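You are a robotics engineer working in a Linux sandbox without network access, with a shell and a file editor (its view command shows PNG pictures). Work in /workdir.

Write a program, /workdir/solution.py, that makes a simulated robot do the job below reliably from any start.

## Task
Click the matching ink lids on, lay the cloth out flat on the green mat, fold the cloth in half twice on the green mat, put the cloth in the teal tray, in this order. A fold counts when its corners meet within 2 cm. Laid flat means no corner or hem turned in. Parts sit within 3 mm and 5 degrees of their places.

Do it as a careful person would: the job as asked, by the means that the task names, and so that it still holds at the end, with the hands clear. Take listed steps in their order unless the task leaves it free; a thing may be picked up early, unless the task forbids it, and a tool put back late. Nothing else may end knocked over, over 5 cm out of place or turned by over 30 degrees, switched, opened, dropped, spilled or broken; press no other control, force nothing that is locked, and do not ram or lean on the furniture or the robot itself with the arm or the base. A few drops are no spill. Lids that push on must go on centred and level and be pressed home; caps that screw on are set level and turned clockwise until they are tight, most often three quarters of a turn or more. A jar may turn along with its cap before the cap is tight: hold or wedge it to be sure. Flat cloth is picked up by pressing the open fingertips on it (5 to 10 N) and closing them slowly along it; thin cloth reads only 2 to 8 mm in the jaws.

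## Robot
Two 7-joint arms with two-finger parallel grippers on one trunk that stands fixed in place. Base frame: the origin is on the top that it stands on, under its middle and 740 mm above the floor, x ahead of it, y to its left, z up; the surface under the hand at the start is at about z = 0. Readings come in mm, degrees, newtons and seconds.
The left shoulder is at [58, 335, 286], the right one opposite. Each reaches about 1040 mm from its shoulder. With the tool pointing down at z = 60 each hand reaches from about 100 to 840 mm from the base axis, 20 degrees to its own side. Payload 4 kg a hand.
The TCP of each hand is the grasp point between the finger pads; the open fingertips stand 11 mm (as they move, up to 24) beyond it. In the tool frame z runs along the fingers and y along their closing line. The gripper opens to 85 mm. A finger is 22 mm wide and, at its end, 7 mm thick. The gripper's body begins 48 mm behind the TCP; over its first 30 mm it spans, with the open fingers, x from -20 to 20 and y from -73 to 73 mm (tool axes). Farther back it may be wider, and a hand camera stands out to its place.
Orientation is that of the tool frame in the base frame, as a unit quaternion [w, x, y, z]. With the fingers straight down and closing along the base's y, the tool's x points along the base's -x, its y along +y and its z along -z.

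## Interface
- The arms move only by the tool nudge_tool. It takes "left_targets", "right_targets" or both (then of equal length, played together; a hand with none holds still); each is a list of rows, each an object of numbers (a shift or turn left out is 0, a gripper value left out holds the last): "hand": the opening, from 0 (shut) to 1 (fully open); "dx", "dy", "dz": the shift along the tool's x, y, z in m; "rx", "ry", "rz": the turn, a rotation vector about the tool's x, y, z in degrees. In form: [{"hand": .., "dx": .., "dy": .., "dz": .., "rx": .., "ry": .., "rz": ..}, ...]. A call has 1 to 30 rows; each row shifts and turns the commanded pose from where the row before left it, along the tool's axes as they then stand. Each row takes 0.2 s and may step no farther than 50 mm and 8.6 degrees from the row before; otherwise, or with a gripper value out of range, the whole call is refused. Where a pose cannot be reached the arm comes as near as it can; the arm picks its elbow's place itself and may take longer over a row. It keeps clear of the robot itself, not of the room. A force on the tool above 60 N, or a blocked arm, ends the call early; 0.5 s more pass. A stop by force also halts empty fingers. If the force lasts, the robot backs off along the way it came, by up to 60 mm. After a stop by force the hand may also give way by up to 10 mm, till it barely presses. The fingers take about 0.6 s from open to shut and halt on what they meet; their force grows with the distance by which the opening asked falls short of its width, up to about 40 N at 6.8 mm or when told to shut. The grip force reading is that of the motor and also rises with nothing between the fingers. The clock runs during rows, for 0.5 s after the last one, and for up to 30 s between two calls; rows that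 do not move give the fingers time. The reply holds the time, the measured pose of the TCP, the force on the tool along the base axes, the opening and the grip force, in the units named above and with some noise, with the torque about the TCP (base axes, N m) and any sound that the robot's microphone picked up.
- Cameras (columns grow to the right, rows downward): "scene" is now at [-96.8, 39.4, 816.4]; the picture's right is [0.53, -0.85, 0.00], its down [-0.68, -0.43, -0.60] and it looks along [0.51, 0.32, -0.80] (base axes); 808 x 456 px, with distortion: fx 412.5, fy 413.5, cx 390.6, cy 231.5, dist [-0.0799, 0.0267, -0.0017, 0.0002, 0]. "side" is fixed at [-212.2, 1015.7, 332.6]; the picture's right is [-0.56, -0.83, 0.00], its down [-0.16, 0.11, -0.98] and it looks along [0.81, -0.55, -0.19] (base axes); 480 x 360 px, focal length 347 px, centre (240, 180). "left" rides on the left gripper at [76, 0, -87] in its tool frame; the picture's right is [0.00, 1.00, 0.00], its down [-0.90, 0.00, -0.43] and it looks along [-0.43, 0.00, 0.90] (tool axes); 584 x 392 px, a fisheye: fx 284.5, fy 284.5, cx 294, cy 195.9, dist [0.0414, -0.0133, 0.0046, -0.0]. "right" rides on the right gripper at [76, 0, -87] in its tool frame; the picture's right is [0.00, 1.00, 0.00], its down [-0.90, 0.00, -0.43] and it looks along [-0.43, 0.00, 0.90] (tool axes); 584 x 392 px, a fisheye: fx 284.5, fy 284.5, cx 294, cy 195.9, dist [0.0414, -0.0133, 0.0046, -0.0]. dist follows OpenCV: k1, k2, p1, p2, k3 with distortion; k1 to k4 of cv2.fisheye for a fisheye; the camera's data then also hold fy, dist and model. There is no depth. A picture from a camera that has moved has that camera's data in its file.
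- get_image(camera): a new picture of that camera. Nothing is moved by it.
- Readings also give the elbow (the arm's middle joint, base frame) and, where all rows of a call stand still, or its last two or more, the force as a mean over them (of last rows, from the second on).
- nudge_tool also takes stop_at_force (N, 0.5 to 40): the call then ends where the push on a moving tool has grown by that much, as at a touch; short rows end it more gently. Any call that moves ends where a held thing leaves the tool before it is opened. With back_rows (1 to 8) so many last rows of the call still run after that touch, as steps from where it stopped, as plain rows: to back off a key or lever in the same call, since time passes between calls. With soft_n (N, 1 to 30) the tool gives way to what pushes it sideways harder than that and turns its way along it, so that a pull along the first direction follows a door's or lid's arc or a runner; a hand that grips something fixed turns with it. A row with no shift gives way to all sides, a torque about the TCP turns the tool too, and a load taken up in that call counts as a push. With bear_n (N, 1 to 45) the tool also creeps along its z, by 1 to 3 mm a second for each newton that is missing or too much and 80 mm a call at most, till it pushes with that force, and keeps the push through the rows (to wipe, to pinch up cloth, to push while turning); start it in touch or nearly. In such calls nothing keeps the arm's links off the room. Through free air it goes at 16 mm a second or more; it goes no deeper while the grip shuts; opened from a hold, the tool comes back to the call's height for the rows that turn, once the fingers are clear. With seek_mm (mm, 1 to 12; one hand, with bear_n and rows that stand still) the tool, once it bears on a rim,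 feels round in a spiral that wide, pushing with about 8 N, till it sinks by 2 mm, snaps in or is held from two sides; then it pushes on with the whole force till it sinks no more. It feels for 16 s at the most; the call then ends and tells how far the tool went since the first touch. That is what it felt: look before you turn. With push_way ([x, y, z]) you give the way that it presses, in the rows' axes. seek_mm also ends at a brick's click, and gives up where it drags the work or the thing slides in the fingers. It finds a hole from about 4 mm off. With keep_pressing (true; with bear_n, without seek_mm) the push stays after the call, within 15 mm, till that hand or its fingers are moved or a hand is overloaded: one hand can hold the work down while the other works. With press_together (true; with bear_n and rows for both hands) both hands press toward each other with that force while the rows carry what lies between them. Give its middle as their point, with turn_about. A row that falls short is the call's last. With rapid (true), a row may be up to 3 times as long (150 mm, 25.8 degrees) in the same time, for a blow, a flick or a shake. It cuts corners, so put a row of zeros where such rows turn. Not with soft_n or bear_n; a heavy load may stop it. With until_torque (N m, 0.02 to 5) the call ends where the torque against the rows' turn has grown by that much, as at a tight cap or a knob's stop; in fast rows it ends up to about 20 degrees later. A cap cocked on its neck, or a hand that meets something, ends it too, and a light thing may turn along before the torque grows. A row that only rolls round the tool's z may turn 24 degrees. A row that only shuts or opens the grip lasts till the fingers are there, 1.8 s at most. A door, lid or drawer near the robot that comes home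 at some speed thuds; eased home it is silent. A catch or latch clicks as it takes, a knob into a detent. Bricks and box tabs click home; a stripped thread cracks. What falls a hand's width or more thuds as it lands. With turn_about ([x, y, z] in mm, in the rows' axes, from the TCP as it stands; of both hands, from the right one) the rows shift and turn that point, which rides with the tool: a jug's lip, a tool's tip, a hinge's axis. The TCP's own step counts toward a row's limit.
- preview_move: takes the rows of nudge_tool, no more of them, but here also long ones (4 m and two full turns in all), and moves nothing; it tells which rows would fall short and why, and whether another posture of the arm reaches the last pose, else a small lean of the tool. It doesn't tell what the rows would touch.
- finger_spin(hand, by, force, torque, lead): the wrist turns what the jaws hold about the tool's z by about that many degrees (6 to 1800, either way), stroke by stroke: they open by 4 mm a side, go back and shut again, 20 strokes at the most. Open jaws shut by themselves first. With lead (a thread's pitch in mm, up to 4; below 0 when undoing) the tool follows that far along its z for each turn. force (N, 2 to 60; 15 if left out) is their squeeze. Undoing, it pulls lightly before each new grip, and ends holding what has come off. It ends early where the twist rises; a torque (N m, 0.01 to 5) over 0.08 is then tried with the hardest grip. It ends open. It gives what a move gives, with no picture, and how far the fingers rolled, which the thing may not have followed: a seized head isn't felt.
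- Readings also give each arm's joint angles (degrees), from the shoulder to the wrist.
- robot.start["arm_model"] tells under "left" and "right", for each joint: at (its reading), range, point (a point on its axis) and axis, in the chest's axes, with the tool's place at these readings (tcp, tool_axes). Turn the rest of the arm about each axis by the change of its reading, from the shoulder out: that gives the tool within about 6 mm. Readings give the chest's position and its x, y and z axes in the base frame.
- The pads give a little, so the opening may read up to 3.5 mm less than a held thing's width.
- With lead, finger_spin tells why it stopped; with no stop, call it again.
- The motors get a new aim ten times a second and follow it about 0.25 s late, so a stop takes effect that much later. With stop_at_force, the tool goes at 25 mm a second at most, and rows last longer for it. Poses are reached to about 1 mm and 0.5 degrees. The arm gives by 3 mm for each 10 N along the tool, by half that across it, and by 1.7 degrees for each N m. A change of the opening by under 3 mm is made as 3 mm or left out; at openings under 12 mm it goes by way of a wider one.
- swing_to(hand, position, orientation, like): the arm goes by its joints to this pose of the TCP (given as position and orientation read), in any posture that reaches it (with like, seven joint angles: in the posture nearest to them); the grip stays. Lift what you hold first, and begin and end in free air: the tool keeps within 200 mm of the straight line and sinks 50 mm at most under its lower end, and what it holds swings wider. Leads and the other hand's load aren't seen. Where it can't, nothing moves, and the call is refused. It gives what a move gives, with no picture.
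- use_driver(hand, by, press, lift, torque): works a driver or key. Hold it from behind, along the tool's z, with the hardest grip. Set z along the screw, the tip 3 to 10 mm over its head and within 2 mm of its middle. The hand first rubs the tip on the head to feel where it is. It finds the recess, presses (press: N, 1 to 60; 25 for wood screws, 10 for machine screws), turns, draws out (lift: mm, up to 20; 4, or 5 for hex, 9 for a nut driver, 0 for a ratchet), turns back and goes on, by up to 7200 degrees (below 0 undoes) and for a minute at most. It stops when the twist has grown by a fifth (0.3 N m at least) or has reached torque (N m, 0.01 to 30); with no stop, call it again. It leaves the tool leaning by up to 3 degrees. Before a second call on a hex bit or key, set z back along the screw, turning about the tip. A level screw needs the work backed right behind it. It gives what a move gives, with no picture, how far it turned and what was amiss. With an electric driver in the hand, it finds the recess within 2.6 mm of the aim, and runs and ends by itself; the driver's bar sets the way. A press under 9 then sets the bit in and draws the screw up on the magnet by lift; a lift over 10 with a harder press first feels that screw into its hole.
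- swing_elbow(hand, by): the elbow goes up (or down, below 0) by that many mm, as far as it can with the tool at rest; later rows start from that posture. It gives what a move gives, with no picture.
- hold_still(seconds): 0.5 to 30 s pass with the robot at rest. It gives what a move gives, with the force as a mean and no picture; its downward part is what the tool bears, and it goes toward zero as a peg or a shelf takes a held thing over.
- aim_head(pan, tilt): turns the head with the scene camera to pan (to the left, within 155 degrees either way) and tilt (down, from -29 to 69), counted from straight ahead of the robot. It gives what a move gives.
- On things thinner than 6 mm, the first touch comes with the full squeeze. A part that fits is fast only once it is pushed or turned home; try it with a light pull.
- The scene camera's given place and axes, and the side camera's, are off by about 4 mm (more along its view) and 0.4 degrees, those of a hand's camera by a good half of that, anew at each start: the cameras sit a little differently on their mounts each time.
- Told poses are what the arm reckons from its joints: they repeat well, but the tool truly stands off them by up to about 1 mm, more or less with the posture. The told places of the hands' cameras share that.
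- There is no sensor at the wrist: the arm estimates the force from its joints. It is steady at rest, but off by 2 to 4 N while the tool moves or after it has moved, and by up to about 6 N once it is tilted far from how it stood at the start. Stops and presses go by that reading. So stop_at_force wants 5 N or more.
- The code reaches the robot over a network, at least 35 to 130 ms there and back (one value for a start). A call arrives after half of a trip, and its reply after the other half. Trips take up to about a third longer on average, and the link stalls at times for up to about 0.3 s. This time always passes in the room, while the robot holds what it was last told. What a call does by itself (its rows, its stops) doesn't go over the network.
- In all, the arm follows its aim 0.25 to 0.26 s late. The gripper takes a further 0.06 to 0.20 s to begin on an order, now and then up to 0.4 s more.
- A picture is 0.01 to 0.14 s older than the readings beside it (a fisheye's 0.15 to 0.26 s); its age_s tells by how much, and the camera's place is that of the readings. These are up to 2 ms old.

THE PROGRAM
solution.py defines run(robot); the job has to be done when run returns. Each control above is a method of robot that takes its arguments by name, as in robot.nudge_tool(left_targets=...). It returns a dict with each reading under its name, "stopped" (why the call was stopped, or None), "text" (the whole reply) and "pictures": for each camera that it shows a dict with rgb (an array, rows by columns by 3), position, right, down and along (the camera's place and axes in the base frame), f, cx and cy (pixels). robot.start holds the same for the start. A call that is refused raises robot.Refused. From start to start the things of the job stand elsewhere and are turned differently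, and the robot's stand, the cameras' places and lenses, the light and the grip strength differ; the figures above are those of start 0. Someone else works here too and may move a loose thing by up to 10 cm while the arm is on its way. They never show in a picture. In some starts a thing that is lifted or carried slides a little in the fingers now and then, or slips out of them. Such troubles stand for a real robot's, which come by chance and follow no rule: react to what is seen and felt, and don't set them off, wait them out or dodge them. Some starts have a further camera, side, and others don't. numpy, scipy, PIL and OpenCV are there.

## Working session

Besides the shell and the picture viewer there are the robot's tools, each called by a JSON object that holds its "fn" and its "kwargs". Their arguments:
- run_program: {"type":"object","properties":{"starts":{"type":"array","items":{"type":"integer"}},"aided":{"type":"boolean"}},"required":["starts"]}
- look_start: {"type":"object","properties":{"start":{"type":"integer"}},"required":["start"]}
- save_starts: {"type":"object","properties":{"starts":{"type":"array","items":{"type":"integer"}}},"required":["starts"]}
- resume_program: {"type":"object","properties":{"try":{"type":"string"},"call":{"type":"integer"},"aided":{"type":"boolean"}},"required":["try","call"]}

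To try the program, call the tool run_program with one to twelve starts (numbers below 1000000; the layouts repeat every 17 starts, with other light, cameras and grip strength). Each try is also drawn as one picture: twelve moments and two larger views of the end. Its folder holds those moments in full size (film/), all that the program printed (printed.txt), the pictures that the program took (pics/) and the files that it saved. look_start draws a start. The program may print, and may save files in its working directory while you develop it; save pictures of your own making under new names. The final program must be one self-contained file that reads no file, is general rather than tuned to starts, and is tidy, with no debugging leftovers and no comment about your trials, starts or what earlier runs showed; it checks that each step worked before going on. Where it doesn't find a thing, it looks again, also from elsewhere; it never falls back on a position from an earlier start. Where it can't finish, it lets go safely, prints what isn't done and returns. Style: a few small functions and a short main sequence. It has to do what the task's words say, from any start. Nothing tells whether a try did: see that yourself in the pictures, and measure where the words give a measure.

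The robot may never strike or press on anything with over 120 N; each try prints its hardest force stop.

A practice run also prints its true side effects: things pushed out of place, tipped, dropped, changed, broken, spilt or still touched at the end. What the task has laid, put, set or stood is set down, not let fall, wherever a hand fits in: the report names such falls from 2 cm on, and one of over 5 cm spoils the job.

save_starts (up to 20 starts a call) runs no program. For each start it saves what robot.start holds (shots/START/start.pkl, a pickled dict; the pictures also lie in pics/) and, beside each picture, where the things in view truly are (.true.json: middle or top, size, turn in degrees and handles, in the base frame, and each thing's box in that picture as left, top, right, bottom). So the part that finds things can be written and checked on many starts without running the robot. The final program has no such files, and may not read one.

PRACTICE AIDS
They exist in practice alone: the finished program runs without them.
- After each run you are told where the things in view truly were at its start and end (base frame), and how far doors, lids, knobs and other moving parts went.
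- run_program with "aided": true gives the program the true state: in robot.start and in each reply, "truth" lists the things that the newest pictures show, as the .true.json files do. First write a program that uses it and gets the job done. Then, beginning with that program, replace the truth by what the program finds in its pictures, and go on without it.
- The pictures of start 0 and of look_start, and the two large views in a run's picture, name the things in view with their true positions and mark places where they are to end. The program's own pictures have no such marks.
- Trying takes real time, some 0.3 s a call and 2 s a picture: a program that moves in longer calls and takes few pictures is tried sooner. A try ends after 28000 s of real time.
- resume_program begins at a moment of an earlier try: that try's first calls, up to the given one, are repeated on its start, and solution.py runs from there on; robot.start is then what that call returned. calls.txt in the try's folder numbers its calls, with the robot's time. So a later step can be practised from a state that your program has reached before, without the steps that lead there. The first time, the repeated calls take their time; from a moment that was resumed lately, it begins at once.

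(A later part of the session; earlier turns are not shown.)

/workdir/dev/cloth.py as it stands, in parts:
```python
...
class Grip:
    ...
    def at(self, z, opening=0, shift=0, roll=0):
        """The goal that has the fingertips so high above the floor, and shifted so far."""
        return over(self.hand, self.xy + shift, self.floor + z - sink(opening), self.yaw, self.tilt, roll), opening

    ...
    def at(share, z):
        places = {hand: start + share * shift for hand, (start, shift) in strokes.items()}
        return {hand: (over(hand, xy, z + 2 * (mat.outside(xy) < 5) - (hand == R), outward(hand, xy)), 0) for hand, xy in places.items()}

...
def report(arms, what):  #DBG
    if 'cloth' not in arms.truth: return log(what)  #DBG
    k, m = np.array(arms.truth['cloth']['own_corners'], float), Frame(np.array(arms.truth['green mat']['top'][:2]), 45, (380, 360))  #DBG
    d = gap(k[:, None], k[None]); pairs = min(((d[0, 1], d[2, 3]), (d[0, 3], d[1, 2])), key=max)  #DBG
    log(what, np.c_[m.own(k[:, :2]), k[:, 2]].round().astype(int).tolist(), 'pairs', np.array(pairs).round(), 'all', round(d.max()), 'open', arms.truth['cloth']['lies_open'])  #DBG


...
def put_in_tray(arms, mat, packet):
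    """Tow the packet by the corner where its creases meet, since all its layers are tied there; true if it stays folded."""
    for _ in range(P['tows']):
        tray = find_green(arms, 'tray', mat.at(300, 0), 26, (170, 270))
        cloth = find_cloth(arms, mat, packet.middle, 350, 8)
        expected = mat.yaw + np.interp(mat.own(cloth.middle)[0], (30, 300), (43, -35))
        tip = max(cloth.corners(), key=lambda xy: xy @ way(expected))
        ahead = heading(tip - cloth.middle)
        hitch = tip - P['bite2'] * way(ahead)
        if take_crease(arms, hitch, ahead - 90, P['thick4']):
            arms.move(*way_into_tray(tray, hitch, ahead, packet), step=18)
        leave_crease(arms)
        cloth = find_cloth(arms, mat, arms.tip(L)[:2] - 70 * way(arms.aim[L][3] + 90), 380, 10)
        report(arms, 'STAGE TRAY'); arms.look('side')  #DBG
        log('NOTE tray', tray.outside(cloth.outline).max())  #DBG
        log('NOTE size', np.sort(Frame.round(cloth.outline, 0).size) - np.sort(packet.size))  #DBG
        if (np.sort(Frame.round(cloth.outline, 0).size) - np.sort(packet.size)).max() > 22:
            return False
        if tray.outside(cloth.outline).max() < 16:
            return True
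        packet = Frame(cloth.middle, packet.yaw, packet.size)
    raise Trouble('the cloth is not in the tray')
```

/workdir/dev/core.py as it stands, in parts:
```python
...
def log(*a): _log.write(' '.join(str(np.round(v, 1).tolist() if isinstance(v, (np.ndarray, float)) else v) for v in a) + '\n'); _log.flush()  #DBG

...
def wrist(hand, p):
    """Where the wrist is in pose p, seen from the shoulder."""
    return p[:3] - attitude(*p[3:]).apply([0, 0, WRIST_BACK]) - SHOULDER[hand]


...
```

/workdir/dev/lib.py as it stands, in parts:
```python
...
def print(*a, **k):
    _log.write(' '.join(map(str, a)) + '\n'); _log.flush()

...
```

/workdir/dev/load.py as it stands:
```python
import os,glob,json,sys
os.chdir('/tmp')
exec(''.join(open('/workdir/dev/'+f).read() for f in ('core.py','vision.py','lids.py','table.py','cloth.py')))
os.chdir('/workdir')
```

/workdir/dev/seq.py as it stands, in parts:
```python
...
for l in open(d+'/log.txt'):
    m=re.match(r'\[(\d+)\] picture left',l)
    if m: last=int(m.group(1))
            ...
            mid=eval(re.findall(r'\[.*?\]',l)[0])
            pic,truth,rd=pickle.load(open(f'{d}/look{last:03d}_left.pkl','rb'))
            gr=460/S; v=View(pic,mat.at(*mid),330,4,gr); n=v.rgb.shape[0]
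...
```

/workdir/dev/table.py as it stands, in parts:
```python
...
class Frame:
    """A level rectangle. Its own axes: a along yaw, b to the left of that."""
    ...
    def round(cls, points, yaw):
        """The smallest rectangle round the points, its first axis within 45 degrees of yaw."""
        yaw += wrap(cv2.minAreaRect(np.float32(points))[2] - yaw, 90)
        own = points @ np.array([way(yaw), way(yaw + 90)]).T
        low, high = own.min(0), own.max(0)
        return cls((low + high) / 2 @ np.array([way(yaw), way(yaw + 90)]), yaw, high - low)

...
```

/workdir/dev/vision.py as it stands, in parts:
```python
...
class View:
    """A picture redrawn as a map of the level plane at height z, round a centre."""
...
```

```bash
cd /workdir; cat > /tmp/st.py <<'E'
exec(open('/workdir/dev/load.py').read())
import glob,re
for d in sorted(glob.glob('runs/1[0-3][0-9]_start*')):
    try: Ls=open(d+'/log.txt').read().split('\n')
    except: continue
    pk=False
    for i,l in enumerate(Ls):
        if l.startswith('STAGE PACKET'): pk=True
        if l.startswith('STAGE REJ'): pk=False
        m=re.match(r'\[(\d+)\] t=\S+ l n=(\d+) p=(\[.*?\]) F=(\[.*?\])',l)
        if m and ' r n=' not in l and ('passed its limit' in l or (pk and Ls[i-1].startswith('GRIP'))):
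            p=np.array(eval(m.group(3))); w=wrist(L,p)
            st=''
            if Ls[i-1].startswith('GRIP'):
                m0=re.search(r'p=(\[.*?\])',Ls[i-2])
                if m0: q=np.array(eval(m0.group(1))); st=f'from {q.round().tolist()} w{np.linalg.norm(wrist(L,q)):.0f}'
            print(d[5:],m.group(1),'STOP' if 'passed its limit' in l else '    ',p.round().tolist(),f'w{np.linalg.norm(w):.0f}',st,(re.search(r'in row \d+',l) or [''])[0])
E
python3 /tmp/st.py | tail -60; python3 - <<'E'
import pickle,cv2,numpy as np,glob
d='/workdir/runs/130_start58/'
ims=[pickle.load(open(d+f,'rb'))[0]['rgb'] for f in ('look215_side.pkl','look061_scene.pkl')]
a=cv2.resize(ims[0],(960,720)); b=cv2.resize(ims[1],(1276,720))
cv2.imwrite('/tmp/a.png',cv2.resize(np.hstack([a,b]),None,fx=0.8,fy=0.8)[...,::-1])
s=pickle.load(open(glob.glob('/workdir/shots/*/start.pkl')[0],'rb'))
print([(j['range']) for j in s['arm_model']['left']['joints']] if 'joints' in s['arm_model']['left'] else s['arm_model']['left'])
E
sed -n '209,211p;225,227p' runs/130_start58/calls.txt | cut -c1-600
```

```text
126_start27 243      [661.0, 471.0, 149.0, 5.0, 0.0, 0.0] w640 from [665.0, 477.0, 30.0, 5.0, 1.0, 1.0] w620 
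126_start31 182      [590.0, 465.0, 150.0, 2.0, 0.0, 0.0] w575 from [593.0, 469.0, 30.0, 2.0, 1.0, 1.0] w550 in row 6
126_start31 192      [584.0, 461.0, 149.0, 8.0, -0.0, 0.0] w568 from [587.0, 467.0, 30.0, 8.0, 0.0, 1.0] w544 
126_start31 208      [493.0, 176.0, 150.0, -33.0, -0.0, 0.0] w495 from [499.0, 177.0, 26.0, -33.0, 1.0, 0.0] w467 
126_start31 223      [572.0, 116.0, 150.0, -36.0, -0.0, 0.0] w585 from [575.0, 112.0, 26.0, -36.0, 1.0, -0.0] w561 
126_start31 238      [509.0, 173.0, 150.0, -56.0, -0.0, -0.0] w511 from [512.0, 170.0, 26.0, -56.0, 0.0, -0.0] w485 
126_start31 253      [575.0, 97.0, 149.0, -41.0, -0.0, 0.0] w595 from [578.0, 96.0, 27.0, -41.0, 0.0, 0.0] w573 
126_start31 352      [658.0, 118.0, 149.0, -21.0, 0.0, -0.0] w661 from [662.0, 118.0, 28.0, -21.0, 1.0, -0.0] w640 
126_start32 187      [618.0, 437.0, 149.0, 1.0, 0.0, -0.0] w594 from [623.0, 434.0, 30.0, 1.0, 1.0, -0.0] w573 
126_start32 206      [703.0, 285.0, 150.0, -44.0, 0.0, 0.0] w670 from [706.0, 281.0, 29.0, -44.0, 1.0, 0.0] w648 
127_start35 185      [907.0, 724.0, 58.0, -70.0, -5.0, 44.0] w716 from [672.0, 608.0, 28.0, -8.0, -0.0, -15.0] w718 
127_start38 180      [883.0, 747.0, 59.0, -67.0, -3.0, 41.0] w716 from [668.0, 614.0, 30.0, -5.0, 1.0, -17.0] w717 
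127_start39 229      [912.0, 727.0, 50.0, -72.0, -6.0, 45.0] w718 from [671.0, 630.0, 30.0, -3.0, 0.0, -14.0] w719 
127_start40 195      [918.0, 725.0, 52.0, -70.0, -5.0, 47.0] w718 from [677.0, 613.0, 31.0, -7.0, 0.0, -14.0] w719 
127_start41 214      [912.0, 724.0, 51.0, -71.0, -5.0, 45.0] w719 from [676.0, 618.0, 30.0, -7.0, 0.0, -14.0] w721 
127_start42 249      [912.0, 735.0, 50.0, -70.0, -6.0, 46.0] w718 from [673.0, 621.0, 29.0, -5.0, 0.0, -14.0] w719 
127_start45 215      [853.0, 719.0, 59.0, -68.0, -2.0, 33.0] w716 from [632.0, 581.0, 29.0, -6.0, 0.0, -18.0] w676 
127_start46 196      [901.0, 743.0, 51.0, -68.0, -4.0, 45.0] w717 from [675.0, 624.0, 30.0, -6.0, 0.0, -12.0] w717 
128_start48 195      [593.0, 625.0, 120.0, -2.0, 0.0, -5.0] w636 from [593.0, 625.0, 118.0, -2.0, 0.0, -5.0] w635 
128_start48 215      [594.0, 623.0, 125.0, -2.0, 1.0, -5.0] w635 from [594.0, 623.0, 123.0, -2.0, 1.0, -5.0] w635 
128_start48 235      [592.0, 624.0, 121.0, -2.0, 0.0, -5.0] w636 from [592.0, 624.0, 119.0, -2.0, 0.0, -5.0] w636 
128_start48 255      [592.0, 625.0, 116.0, -2.0, 0.0, -5.0] w636 from [592.0, 625.0, 114.0, -2.0, 0.0, -5.0] w635 
128_start49 220      [623.0, 600.0, 82.0, -3.0, 0.0, -5.0] w644 from [623.0, 600.0, 80.0, -3.0, 0.0, -5.0] w643 
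128_start49 241      [622.0, 598.0, 93.0, -3.0, -0.0, -5.0] w647 from [622.0, 598.0, 91.0, -3.0, -0.0, -5.0] w647 
128_start49 262      [623.0, 597.0, 91.0, -3.0, 0.0, -5.0] w645 from [623.0, 598.0, 89.0, -3.0, 0.0, -5.0] w645 
128_start49 283      [623.0, 600.0, 82.0, -3.0, 0.0, -5.0] w646 from [623.0, 599.0, 80.0, -3.0, 0.0, -5.0] w646 
128_start50 228      [877.0, 764.0, 53.0, -70.0, -7.0, 42.0] w715 from [642.0, 654.0, 30.0, -8.0, 1.0, -16.0] w716 
128_start52 192      [660.0, 612.0, 132.0, 5.0, 1.0, -4.0] w683 from [660.0, 612.0, 130.0, 5.0, 1.0, -4.0] w683 
128_start52 211      [654.0, 625.0, 73.0, 5.0, 1.0, -5.0] w674 from [654.0, 624.0, 71.0, 5.0, 1.0, -5.0] w673 
128_start52 230      [657.0, 621.0, 96.0, 4.0, 1.0, -5.0] w679 from [657.0, 620.0, 93.0, 4.0, 1.0, -5.0] w678 
128_start52 249      [660.0, 613.0, 133.0, 5.0, 1.0, -4.0] w683 from [660.0, 613.0, 131.0, 5.0, 1.0, -4.0] w683 
128_start53 242      [841.0, 799.0, 55.0, -60.0, -0.0, 38.0] w719 from [657.0, 650.0, 28.0, 7.0, -0.0, -18.0] w717 
128_start53 260      [611.0, 665.0, 29.0, -94.0, -0.0, -18.0] w727 from [611.0, 665.0, 27.0, -94.0, 0.0, -19.0] w728 
128_start53 287      [611.0, 665.0, 30.0, -94.0, -0.0, -18.0] w728 from [611.0, 665.0, 27.0, -94.0, 0.0, -18.0] w728 
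128_start53 314      [610.0, 665.0, 30.0, -94.0, -0.0, -18.0] w725 from [610.0, 665.0, 28.0, -94.0, -0.0, -18.0] w725 
128_start55 247      [655.0, 617.0, 102.0, 4.0, 1.0, -5.0] w675 from [654.0, 617.0, 100.0, 4.0, 1.0, -5.0] w674 
128_start55 268      [654.0, 616.0, 103.0, 4.0, 1.0, -5.0] w676 from [654.0, 616.0, 101.0, 4.0, 1.0, -5.0] w676 
128_start55 289      [660.0, 608.0, 131.0, 4.0, 1.0, -5.0] w680 from [659.0, 608.0, 129.0, 4.0, 1.0, -5.0] w680 
128_start55 310      [657.0, 614.0, 113.0, 4.0, 2.0, -4.0] w675 from [657.0, 614.0, 111.0, 4.0, 2.0, -4.0] w675 
128_start60 211      [904.0, 725.0, 51.0, -70.0, -5.0, 44.0] w715 from [670.0, 614.0, 28.0, -4.0, 0.0, -16.0] w716 
128_start61 201      [889.0, 724.0, 60.0, -69.0, -4.0, 40.0] w718 from [666.0, 611.0, 30.0, -4.0, 0.0, -18.0] w717 
128_start62 228      [627.0, 601.0, 100.0, -2.0, 1.0, -5.0] w650 from [627.0, 601.0, 98.0, -2.0, 1.0, -5.0] w650 
128_start62 249      [626.0, 602.0, 91.0, -2.0, 0.0, -5.0] w650 from [626.0, 602.0, 88.0, -2.0, 0.0, -5.0] w650 
128_start62 270      [626.0, 601.0, 94.0, -2.0, 0.0, -5.0] w650 from [626.0, 601.0, 92.0, -2.0, 0.0, -5.0] w650 
128_start62 291      [626.0, 601.0, 94.0, -2.0, 0.0, -5.0] w650 from [626.0, 601.0, 92.0, -2.0, 0.0, -5.0] w650 
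130_start57 200      [910.0, 719.0, 58.0, -70.0, -4.0, 45.0] w715 from [679.0, 622.0, 29.0, -4.0, 0.0, -13.0] w719 
130_start58 210 STOP [689.0, 665.0, 52.0, -7.0, 1.0, 1.0] w710 from [682.0, 613.0, 28.0, -7.0, 0.0, -11.0] w717 in row 8
130_start58 225 STOP [685.0, 670.0, 33.0, -13.0, -0.0, -1.0] w718  in row 8
130_start58 227 STOP [682.0, 672.0, 43.0, -13.0, 0.0, -1.0] w716 from [684.0, 672.0, 32.0, -13.0, -0.0, -1.0] w719 in row 3
130_start58 244 STOP [674.0, 674.0, 32.0, -11.0, -1.0, -2.0] w717 from [679.0, 675.0, 29.0, -12.0, 0.0, -2.0] w717 in row 2
130_start58 261      [905.0, 724.0, 51.0, -74.0, -8.0, 43.0] w717 from [668.0, 674.0, 29.0, -6.0, -0.0, -6.0] w719 
130_start65 187      [812.0, 768.0, 55.0, -65.0, -3.0, 30.0] w714 from [607.0, 620.0, 30.0, -4.0, 0.0, -18.0] w673 
130_start67 222 STOP [732.0, 776.0, 74.0, -41.0, 4.0, 17.0] w716 from [625.0, 654.0, 29.0, -3.0, 0.0, -18.0] w707 in row 22
130_start67 239      [902.0, 757.0, 39.0, -80.0, -17.0, 44.0] w717 from [738.0, 784.0, 33.0, -56.0, -0.0, 19.0] w716 
130_start67 258      [740.0, 783.0, 72.0, -56.0, 0.0, 19.0] w717 from [742.0, 783.0, 34.0, -56.0, -0.0, 19.0] w719 in row 4
130_start67 275      [747.0, 784.0, 33.0, -61.0, -0.0, 20.0] w715 from [748.0, 784.0, 32.0, -61.0, -0.0, 20.0] w715 
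130_start68 175      [887.0, 769.0, 45.0, -67.0, -5.0, 45.0] w716 from [672.0, 621.0, 30.0, -5.0, 0.0, -15.0] w721 
130_start69 196      [920.0, 725.0, 51.0, -72.0, -7.0, 47.0] w719 from [673.0, 617.0, 28.0, -7.0, -0.0, -14.0] w718 
130_start70 187      [841.0, 786.0, 59.0, -64.0, -4.0, 37.0] w718 from [636.0, 657.0, 30.0, -6.0, 0.0, -17.0] w717 
130_start72 273      [920.0, 750.0, 43.0, -67.0, -4.0, 52.0] w715 from [708.0, 604.0, 28.0, 5.0, 1.0, -9.0] w717 
{'at': [-28.73, 23.81, 15.29, 86.0, -6.48, 71.09, -135.05], 'range': [[-175.0, 175.0], [-126.0, 126.0], [-175.0, 175.0], [2.0, 145.0], [-175.0, 175.0], [-117.0, 117.0], [-175.0, 175.0]], 'point': [[60.0, 330.0, -128.3], [57.4, 334.7, 0.0], [128.8, 381.1, 192.5], [207.6, 417.3, 384.3], [351.6, 551.7, 316.0], [422.7, 622.3, 281.6], [422.8, 622.1, 114.1]], 'axis': [[0.0, 0.0, -1.0], [-0.4807, 0.8769, 0.0], [0.354, 0.194, 0.9149], [-0.6752, 0.7299, 0.1064], [0.6703, 0.6674, -0.3246], [-0.7057, 0.7086, -0.0003], [-0.0002, -0.0006, -1.0]], 'slides': [False, False, False, False, False, False, False], 'tcp': [422.8, 622.0, -27.9], 'tool_axes': [[-1.0, 0.0012, 0.0002], [0.0012, 1.0, -0.0006], [-0.0002, -0.0006, -1.0]]}
209 413.4 s nudge_tool
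210 415.6 s nudge_tool
211 416.8 s nudge_tool
225 435.6 s nudge_tool
226 436.5 s nudge_tool
227 437.7 s nudge_tool
```

View /tmp/a.png

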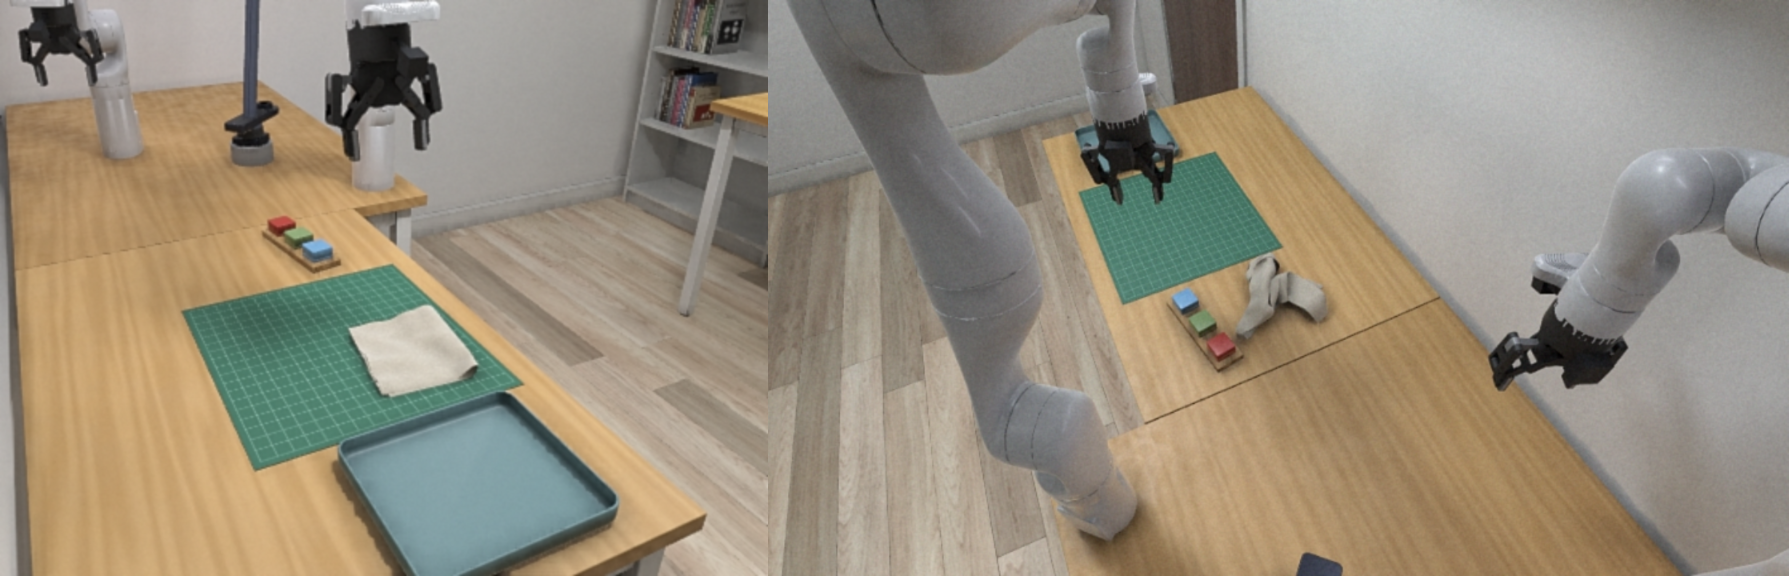

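```bash
cd /workdir; cat > /tmp/tr.py <<'E'
exec(open('/workdir/dev/load.py').read())
import glob,re,pickle
tiles=[]
for d in sorted(glob.glob('runs/127_start*')+glob.glob('runs/128_start*')+glob.glob('runs/130_start*')):
    try: Ls=open(d+'/log.txt').read().split('\n')
    except: continue
    mat=None
    for i,l in enumerate(Ls):
        m=re.match(r'\[(\d+)\] picture left',l)
        if m: last=int(m.group(1))
        if l.startswith('   green'):
            g=re.findall(r'\[.*?\]',l); sz=eval(g[1]); fr=Frame(eval(g[0]),float(l.split(']')[1].split()[0]),sz)
            if max(sz)>300: mat=fr
            else: tray=fr
        if l.startswith('   cloth'): cl=l
        if l.startswith('NOTE tray') and float(l.split()[2])<40:
            mid=eval(re.findall(r'\[.*?\]',cl)[0]); cs=np.array(eval(cl[cl.index('[['):]))
            own=np.array([tray.own(mat.at(*c)) for c in cs])
            pic,truth,rd=pickle.load(open(f'{d}/look{last:03d}_left.pkl','rb'))
            k=np.array(truth['cloth']['own_corners'],float) if 'cloth' in truth else np.zeros((4,3))
            print(d[5:],l[10:],'tray',mat.own(tray.middle).round(),round(tray.yaw-mat.yaw),'mid',tray.own(mat.at(*mid)).round(),'yaw',round(Frame.round(own,0).yaw),'lo',own.min(0).round(),'hi',own.max(0).round(),'k',tray.own(k[:,:2].mean(0)).round(),k[:,2])
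            v=View(pic,tray.middle,220,10,1.0); n=v.rgb.shape[0]; im=np.ascontiguousarray(np.clip(v.rgb,0,255).astype(np.uint8)[::-1]); S=290;o=(n-S)//2
            im=cv2.warpAffine(im,cv2.getRotationMatrix2D((n/2,n/2),45,1),(n,n))[o:o+S,o:o+S].copy(); cv2.putText(im,d[5:],(3,14),0,0.45,(255,0,0),1); tiles.append(im)
while len(tiles)%6: tiles.append(tiles[0]*0)
cv2.imwrite('/tmp/a.png',np.vstack([np.hstack(tiles[i:i+6]) for i in range(0,len(tiles),6)])[...,::-1])
E
python3 /tmp/tr.py; cat dev/lids.py; cat dev/build.sh
```

```text
127_start35 -18.4 tray [325.  10.] 0 mid [12. -5.] yaw 3 lo [-60. -80.] hi [83. 74.] k [-1156.   119.] [0. 0. 0. 0.]
127_start38 -3.5 tray [322.  36.] -3 mid [-15. -15.] yaw 15 lo [ -97. -108.] hi [73. 77.] k [-1156.    24.] [0. 0. 0. 0.]
127_start39 -4.1 tray [312.  19.] 0 mid [ -2. -17.] yaw 19 lo [ -92. -109.] hi [89. 76.] k [-1148.   106.] [0. 0. 0. 0.]
127_start40 -13.6 tray [320.  10.] 3 mid [ 12. -11.] yaw 6 lo [-64. -95.] hi [90. 73.] k [-1145.   169.] [0. 0. 0. 0.]
127_start41 -2.9 tray [313.  20.] 0 mid [ -7. -21.] yaw 19 lo [ -97. -108.] hi [85. 70.] k [-1146.   103.] [0. 0. 0. 0.]
127_start42 -0.8 tray [324.  21.] 1 mid [ -9. -20.] yaw 21 lo [ -97. -108.] hi [83. 73.] k [-1157.   115.] [0. 0. 0. 0.]
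127_start45 -1.4 tray [324.  45.] -1 mid [ -4. -18.] yaw 17 lo [ -90. -108.] hi [86. 76.] k [-1109.    69.] [0. 0. 0. 0.]
127_start46 -3.9 tray [316.  31.] 3 mid [-11. -13.] yaw 15 lo [ -93. -107.] hi [78. 79.] k [-1146.   147.] [0. 0. 0. 0.]
128_start50 -5.4 tray [313.  21.] 0 mid [22.  0.] yaw 4 lo [-54. -82.] hi [96. 84.] k [-54.  71.] [ 7.  8. 12.  5.]
128_start53 11.1 tray [314.  48.] 2 mid [28. 10.] yaw -6 lo [-54. -66.] hi [114.  88.] k [-39.  81.] [11. 22.  5.  7.]
128_start53 13.3 tray [314.  48.] 2 mid [28. 11.] yaw -5 lo [-51. -64.] hi [116.  88.] k [-38.  81.] [11. 22.  5.  7.]
128_start53 13.4 tray [313.  48.] 2 mid [29. 11.] yaw -5 lo [-52. -64.] hi [116.  89.] k [-38.  82.] [11. 22.  5.  7.]
128_start53 14.4 tray [313.  48.] 2 mid [29. 10.] yaw -5 lo [-52. -65.] hi [117.  87.] k [-38.  82.] [11. 22.  5.  7.]
128_start60 -3.0 tray [313.  18.] 0 mid [-13. -16.] yaw 19 lo [ -97. -108.] hi [77. 77.] k [-97.  32.] [23. 24. 22. 14.]
128_start61 -0.9 tray [313.  21.] 0 mid [ -6. -21.] yaw 16 lo [ -94. -109.] hi [81. 70.] k [-87.  33.] [ 7. 15. 17.  5.]
130_start57 0.8 tray [320.  -5.] 3 mid [ -2. -12.] yaw 14 lo [-88. -98.] hi [84. 78.] k [-85.  45.] [ 9. 19. 20.  5.]
130_start58 4.0 tray [312.  20.] 0 mid [24.  1.] yaw -11 lo [-59. -84.] hi [105.  90.] k [-27.  89.] [ 8. 13. 14.  5.]
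130_start65 -1.0 tray [323.  72.] -2 mid [-14. -19.] yaw 21 lo [-102. -109.] hi [77. 76.] k [-101.   26.] [21. 24. 22. 18.]
130_start68 11.2 tray [316.  81.] -2 mid [-11. -26.] yaw 31 lo [-115. -115.] hi [88. 73.] k [-102.   -0.] [30. 29. 29. 20.]
130_start69 -2.0 tray [327.  10.] 0 mid [ -7. -19.] yaw 19 lo [ -96. -109.] hi [84. 75.] k [-95.  30.] [ 6.  8. 10.  5.]
130_start70 -3.8 tray [314.  47.] 2 mid [ -5. -19.] yaw 19 lo [ -97. -109.] hi [86. 75.] k [-97.  29.] [ 6.  8. 10.  5.]
130_start72 -6.9 tray [321.  38.] -3 mid [13.  7.] yaw 1 lo [-66. -63.] hi [94. 75.] k [-64.  74.] [ 7.  5. 21.  9.]


# ---------------------------------------------------------------- the ink lids

COLOURS = ('red', 'green', 'blue')
LID = ((39, 0), (39, 16))                    # outlines as squares: side and height, mm
PAD = ((39, 10), (39, 17), (29, 25.5))
LID_ON_PAD = ((39, 10), (39, 33))
BLOCK = (190, 56)
PAD_PITCH = 65
PAD_RISE = 17                                # a seated lid is this much higher than a lying one


class Ink:
    """The places of the pads and of the loose lids, by colour."""

    def __init__(self, pads, lids):
        self.pads, self.lids = pads, lids
        first, last = max(combinations(pads.values(), 2), key=lambda ends: gap(*ends))
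        self.middle, self.yaw = (first + last) / 2, heading(last - first)

    def from_block(self, points):
        """How far points lie outside the block, in mm; below 0 on it."""
        over = np.abs((points - self.middle) @ np.array([way(self.yaw), way(self.yaw + 90)]).T) - (95, 28)
        return over.max(-1)

    def room(self, points, colour):
        """How near the points come to the block or to a lid of another colour."""
        others = [gap(points, xy).min() - 24 for c, xy in self.lids.items() if c != colour]
        return min([self.from_block(points).min(), *others])


def colour_spots(view, colour):
    """The middle of each patch of an ink colour, how clearly it shows the dark rim of a pad, and its tint."""
    lines = cv2.morphologyEx(np.log(view.rgb.max(2) + 4), cv2.MORPH_BLACKHAT, view.disc(11))
    patches = view.blobs(view.tidied(view.tidied(view.coloured(colour), 1, 3), 7, 13), 450, 4200)
    middles = [view.xy[patch].mean(0) for patch in patches]
    return [(middle, np.percentile(lines[gap(view.xy, middle) < 17], 92), np.median(view.chroma[patch], 0))
            for middle, patch in zip(middles, patches)]


def row_misfit(spots):
    """How far three spots are from being the row of pads, in mm."""
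    first, middle, last = min(((a, b, c) for i in range(3) for a, b, c in [np.roll(spots, i, 0)]),
                              key=lambda r: gap((r[0] + r[2]) / 2, r[1]))
    return gap((first + last) / 2, middle) + abs(gap(first, last) - 2 * PAD_PITCH) / 2


def ink_things(picture, z=17):
    """The pads and lids that a picture shows, or None if it doesn't show the row of pads."""
    view = View(picture, (450, 350), 400, z, 1.5)
    spots = [colour_spots(view, colour) for colour in COLOURS]
    cost = lambda three: row_misfit([s[0] for s in three]) - 10 * min(sum(s[1] for s in three), 1)
    pads = min(product(*spots), key=cost, default=None)
    if pads is None or row_misfit([s[0] for s in pads]) > 14:
        return None
    lids = {colour: min((s for s in found if s is not pad), key=lambda s: gap(s[0], pad[0]) + 1000 * gap(s[2], pad[2]))[0]
            for colour, found, pad in zip(COLOURS, spots, pads) if len(found) > 1}
    return Ink({colour: pad[0] for colour, pad in zip(COLOURS, pads)}, lids)


def fit_square(picture, colour, near, shape):
    """Place and yaw of the thing of this colour and shape that a close picture shows near a place."""
    view = View(picture, near, 60, shape[-1][1], 1.0)
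    patches = view.blobs(view.tidied(view.coloured(colour), 7, 9), 500, 4200)
    if not patches:
        return None
    patch = view.inside(view.xy[min(patches, key=lambda p: gap(view.xy[p].mean(0), near))]) > -0.5
    other = np.any([view.coloured(name) for name in HUES if name != colour], 0)
    votes = patch * 1.0 - (other & ~patch) - 0.15 * ~patch

    def cover(p):
        corners = [view.drawn(rectangle(p[:2], p[2], side, side), z) for side, z in shape]
        return np.clip(view.inside(np.vstack(corners)) / 1.5 + 0.5, 0, 1)

    loss = lambda p: -(cover(p) * votes).sum()
    start = min((np.r_[view.xy[patch].mean(0), yaw] for yaw in range(0, 90, 10)), key=loss)
    best = optimize.minimize(loss, start, method='Nelder-Mead', options={
        'initial_simplex': start + np.vstack([np.zeros(3), np.diag([3, 3, 6])]), 'xatol': 0.1, 'fatol': 0.2}).x
    covered = cover(best) > 0.5
    fit_square.q = ((covered & patch).sum() / covered.sum(), (covered & patch).sum() / patch.sum(), view.seen[covered].mean())  #DBG
    log('   fit', colour, best, np.round(fit_square.q, 2).tolist())  #DBG
    whole = view.seen[covered].mean() > 0.97 and (covered & patch).sum() > max(0.5 * covered.sum(), 0.8 * patch.sum())
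    return (best[:2], best[2]) if whole else None


def find_ink(arms, colour=None, cameras=('scene', L)):
    """Look for the pads, and for the lid of a colour, from one place after another."""
    found = None
    for xy, z, yaw in (((450, 420), 260, 20), ((470, 300), 280, -10), ((400, 480), 230, 50)):
        arms.go(L, raised(arms.aim[L], 130), pose(xy, z, yaw))
        for camera in cameras:
            ink = ink_things(arms.look(camera))
            log('   ink', ink and (np.round(list(ink.pads.values())).tolist(), {c: np.round(v).tolist() for c, v in ink.lids.items()}))  #DBG
            if ink and colour in (None, *ink.lids):
                return ink
            found = ink or found
    if not found:
        raise Trouble('the ink pads cannot be found')
    return found


def raised(p, z):
    return np.array([*p[:2], max(p[2], z), *p[3:]])


def lid_pose(xy, rise, yaw, tilt):
    """The pose of a hand that holds a lid whose foot is at the height rise."""
    return pose(xy, rise + 10 + 11 * abs(np.sin(np.radians(tilt))), yaw, tilt, beyond=15)


def lid_grasp(ink, colour, xy, yaws):
    """The yaw at the lid, the yaw at its pad and the tilt for both: in reach, with room for the fingers."""
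    options = []
    for yaw, pad_yaw in product(yaws, (ink.yaw, ink.yaw + 180)):
        fingers = np.vstack([rectangle(xy + side * way(yaw + 90), yaw, 22, 9) for side in (-31, 31)])
        tilt = next((t for t in range(0, -36, -1) if reaches(L, lid_pose(xy, 0, yaw, t))
                     and reaches(L, lid_pose(ink.pads[colour], PAD_RISE, pad_yaw, t))), None)
        if tilt is not None:
            tight = max(0, 5 - ink.room(fingers, colour))
            options.append((3 * tight - tilt + 0.05 * (abs(wrap(yaw - 20)) + abs(wrap(pad_yaw - 20))), yaw, pad_yaw, tilt))
    if not options:
        raise Trouble(f'the {colour} lid lies out of reach')
    return min(options)[1:]


def close_look(arms, colour, shape, xy, yaw, tilt):
    """Hover short of a place and fit the square thing there, from a second spot if need be."""
    for back, aside in ((48, 0), (60, 0), (36, 25), (62, -20)):
        if not arms.go(L, lid_pose(xy - back * way(yaw) + aside * way(yaw + 90), 45, yaw, tilt)):
            raise Trouble(f'the hand was stopped near the {colour} lid or pad')
        picture = arms.look(L)
        found = fit_square(picture, colour, xy, shape)
        if found:
            return *found, picture
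    raise Trouble(f'the {colour} lid or pad is no longer where it was')


def upside_down(picture, xy, z):
    """Whether the lid shows the dark lines of its hollow side."""
    view = View(picture, xy, 30, z, 1.0)
    lines = cv2.morphologyEx(np.log(view.rgb.max(2) + 4), cv2.MORPH_BLACKHAT, view.disc(15))
    log('   hollow', 100 * np.percentile(lines[gap(view.xy, xy) < 18], 90))  #DBG
    return np.percentile(lines[gap(view.xy, xy) < 18], 90) > 0.28


def pick_lid(arms, ink, colour):
    """Take the lid by two sides; returns the yaw and tilt with which it goes on its pad, and whether it is upside down."""
    xy = ink.lids.get(colour, ink.pads[colour])
    rise = 20 if ink.from_block(xy) < -5 else 0
    shape = [(side, z + rise) for side, z in LID]
    yaw, _, tilt = lid_grasp(ink, colour, xy, [outward(L, xy)])
    arms.go(L, (lid_pose(xy, 90, yaw, tilt), 52))
    for _ in range(4):
        seen, turn, picture = close_look(arms, colour, shape, xy, yaw, tilt)
        better, pad_yaw, tilt = lid_grasp(ink, colour, seen, turn + 90 * np.arange(4))
        steady = gap(seen, xy) < 8 and abs(wrap(better - yaw)) < 8
        xy, yaw = seen, better
        if steady:
            break
    arms.go(L, lid_pose(xy, rise + 24, yaw, tilt))
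    if not arms.go(L, lid_pose(xy, rise, yaw, tilt), step=5, stop_at_force=9):
        arms.go(L, arms.aim[L] + [0, 0, 2, 0, 0, 0])
    arms.go(L, (arms.aim[L], 0))
    if not holds_lid(arms):
        raise Trouble(f'the {colour} lid was missed')
    return pad_yaw, tilt, not rise and upside_down(picture, xy, LID[1][1])


def holds_lid(arms):
    return 35 < arms.opening(L) < 43


def carry_lid(arms, xy, yaw, tilt):
    """Carry the lid low, just clear of the other things."""
    above = lid_pose(xy, 45, yaw, tilt)
    arms.go(L, raised(arms.aim[L], above[2]), above, step=30)
    if not holds_lid(arms):
        raise Trouble('a lid slipped from the fingers')


def press_lid(arms, xy, yaw, tilt):
    """Lower the lid onto its pad, feel for the fit and press; true if it clicked home."""
    arms.go(L, lid_pose(xy, 38, yaw, tilt), lid_pose(xy, PAD_RISE + 13, yaw, tilt), step=15)
    arms.heard = ''
    arms.go(L, lid_pose(xy, PAD_RISE - 3, yaw, tilt), step=2, stop_at_force=6)
    downward = attitude(yaw, tilt).inv().apply([0, 0, -1]).tolist()
    entered = lambda: arms.pose(L)[2] < lid_pose(xy, PAD_RISE + 5, yaw, tilt)[2]
    plain, seek = {}, {'seek_mm': 6}
    for manner in (plain, seek, plain) if entered() or 'snap' in arms.heard else (seek, plain):
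        arms.nudge({L: [{}] * 8}, bear_n=20, push_way=downward, **manner)
        arms.ease(L)
        if 'snap' in arms.heard:
            return True
    return False


def set_lid_aside(arms, ink, mat, colour, tilt):
    """Put the lid down on a free spot of the mat, where it settles level; returns the spot and the hand's yaw."""
    spots = [mat.at(a, b) for a in (-130, -80, -30) for b in (-50, 10, 70, 130)]
    spot = max(spots, key=lambda xy: min(ink.room(xy[None], colour), 120) - 0.3 * gap(xy, SHOULDER[L][:2]))
    yaw = outward(L, spot) + 90
    carry_lid(arms, spot, yaw, tilt)
    arms.go(L, lid_pose(spot, 2, yaw, tilt), step=5, stop_at_force=6)
    return spot, yaw


def turn_over(arms, xy, yaw):
    """Turn a lid that lies between the fingers onto its side, and from there upright."""
    at = lambda z, tilt, opening: (pose(xy, z, yaw, tilt, beyond=19), opening)
    for before, after in ((13, 24), (22, 14)):
        arms.go(L, (arms.aim[L], 54))
        arms.go(L, at(30, arms.aim[L][4], 54), at(30, -35, 54), at(before, -35, 54), step=10)
        arms.go(L, at(before, -35, 0))
        if not holds_lid(arms):
            return
        arms.go(L, at(40, -35, 0), at(40, 55, 0), step=15)
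        arms.go(L, at(after, 55, 0), step=3, stop_at_force=6)
        arms.look('side')  #DBG


def put_lid_on(arms, mat, colour, cameras):
    ink = find_ink(arms, colour, cameras)
    yaw, tilt, hollow = pick_lid(arms, ink, colour)
    if hollow or P.get('flip') and not P.update(flip=False):  #DBG
    #if hollow:
        turn_over(arms, *set_lid_aside(arms, ink, mat, colour, tilt))
        raise Trouble(f'the {colour} lid lay upside down')
    pad = ink.pads[colour]
    try:
        for _ in range(2):
            carry_lid(arms, pad - 48 * way(yaw), yaw, tilt)
            pad, turn, _ = close_look(arms, colour, PAD, pad, yaw, tilt)
            yaw += wrap(turn - yaw, 90)
            if holds_lid(arms) and press_lid(arms, pad, yaw, tilt):
                return
        raise Trouble(f'the {colour} lid did not click')
    except Trouble:
        if holds_lid(arms):
            set_lid_aside(arms, ink, mat, colour, tilt)
        raise


def let_go_of_lid(arms):
    arms.go(L, (arms.aim[L], 54))
    arms.go(L, raised(arms.aim[L], 100))


def put_lids_on(arms, mat):
    for colour in COLOURS:
        for tries_left in range(7, -1, -1):
            try:
                put_lid_on(arms, mat, colour, (L, 'scene') if tries_left in (5, 2) else ('scene', L))
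                break
            except Trouble as trouble:
                log('TROUBLE', trouble)  #DBG
                if not tries_left:
                    raise
            finally:
                let_go_of_lid(arms)
    return find_ink(arms)
cd /workdir; cat dev/core.py dev/vision.py dev/lids.py dev/table.py dev/cloth.py "$@" > solution.py; python3 -m py_compile solution.py && wc -l solution.py
```

View /tmp/a.png

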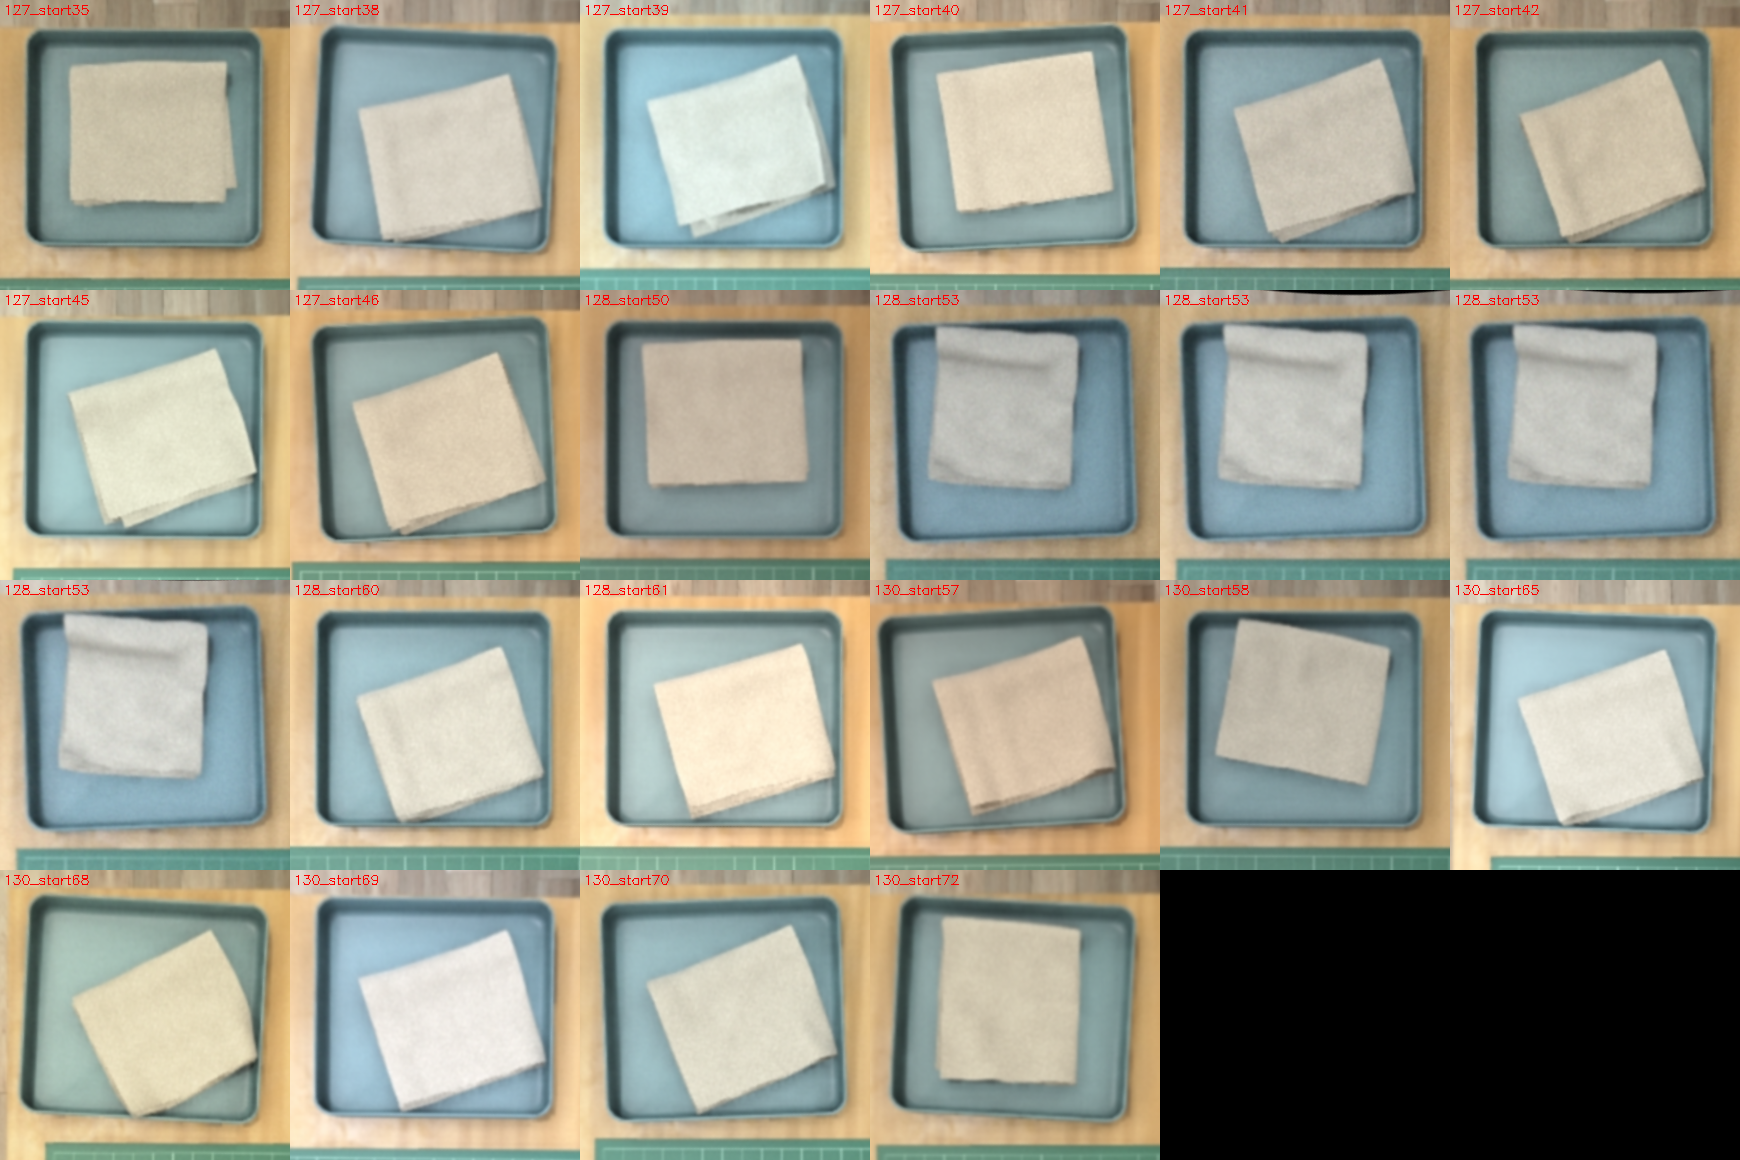

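```bash
cd /workdir; python3 dev/seq.py 130_59 290 560 225; cp /tmp/a.png /tmp/b.png; python3 dev/seq.py 130_63 185 300 225; cp /tmp/a.png /tmp/c.png;  python3 dev/seq.py 130_66 100 190 225; python3 -c "
import cv2,numpy as np
cv2.imwrite('/tmp/a.png',np.vstack([cv2.imread(f'/tmp/{x}.png') for x in 'bca']))"
```

```text
(no output)
```

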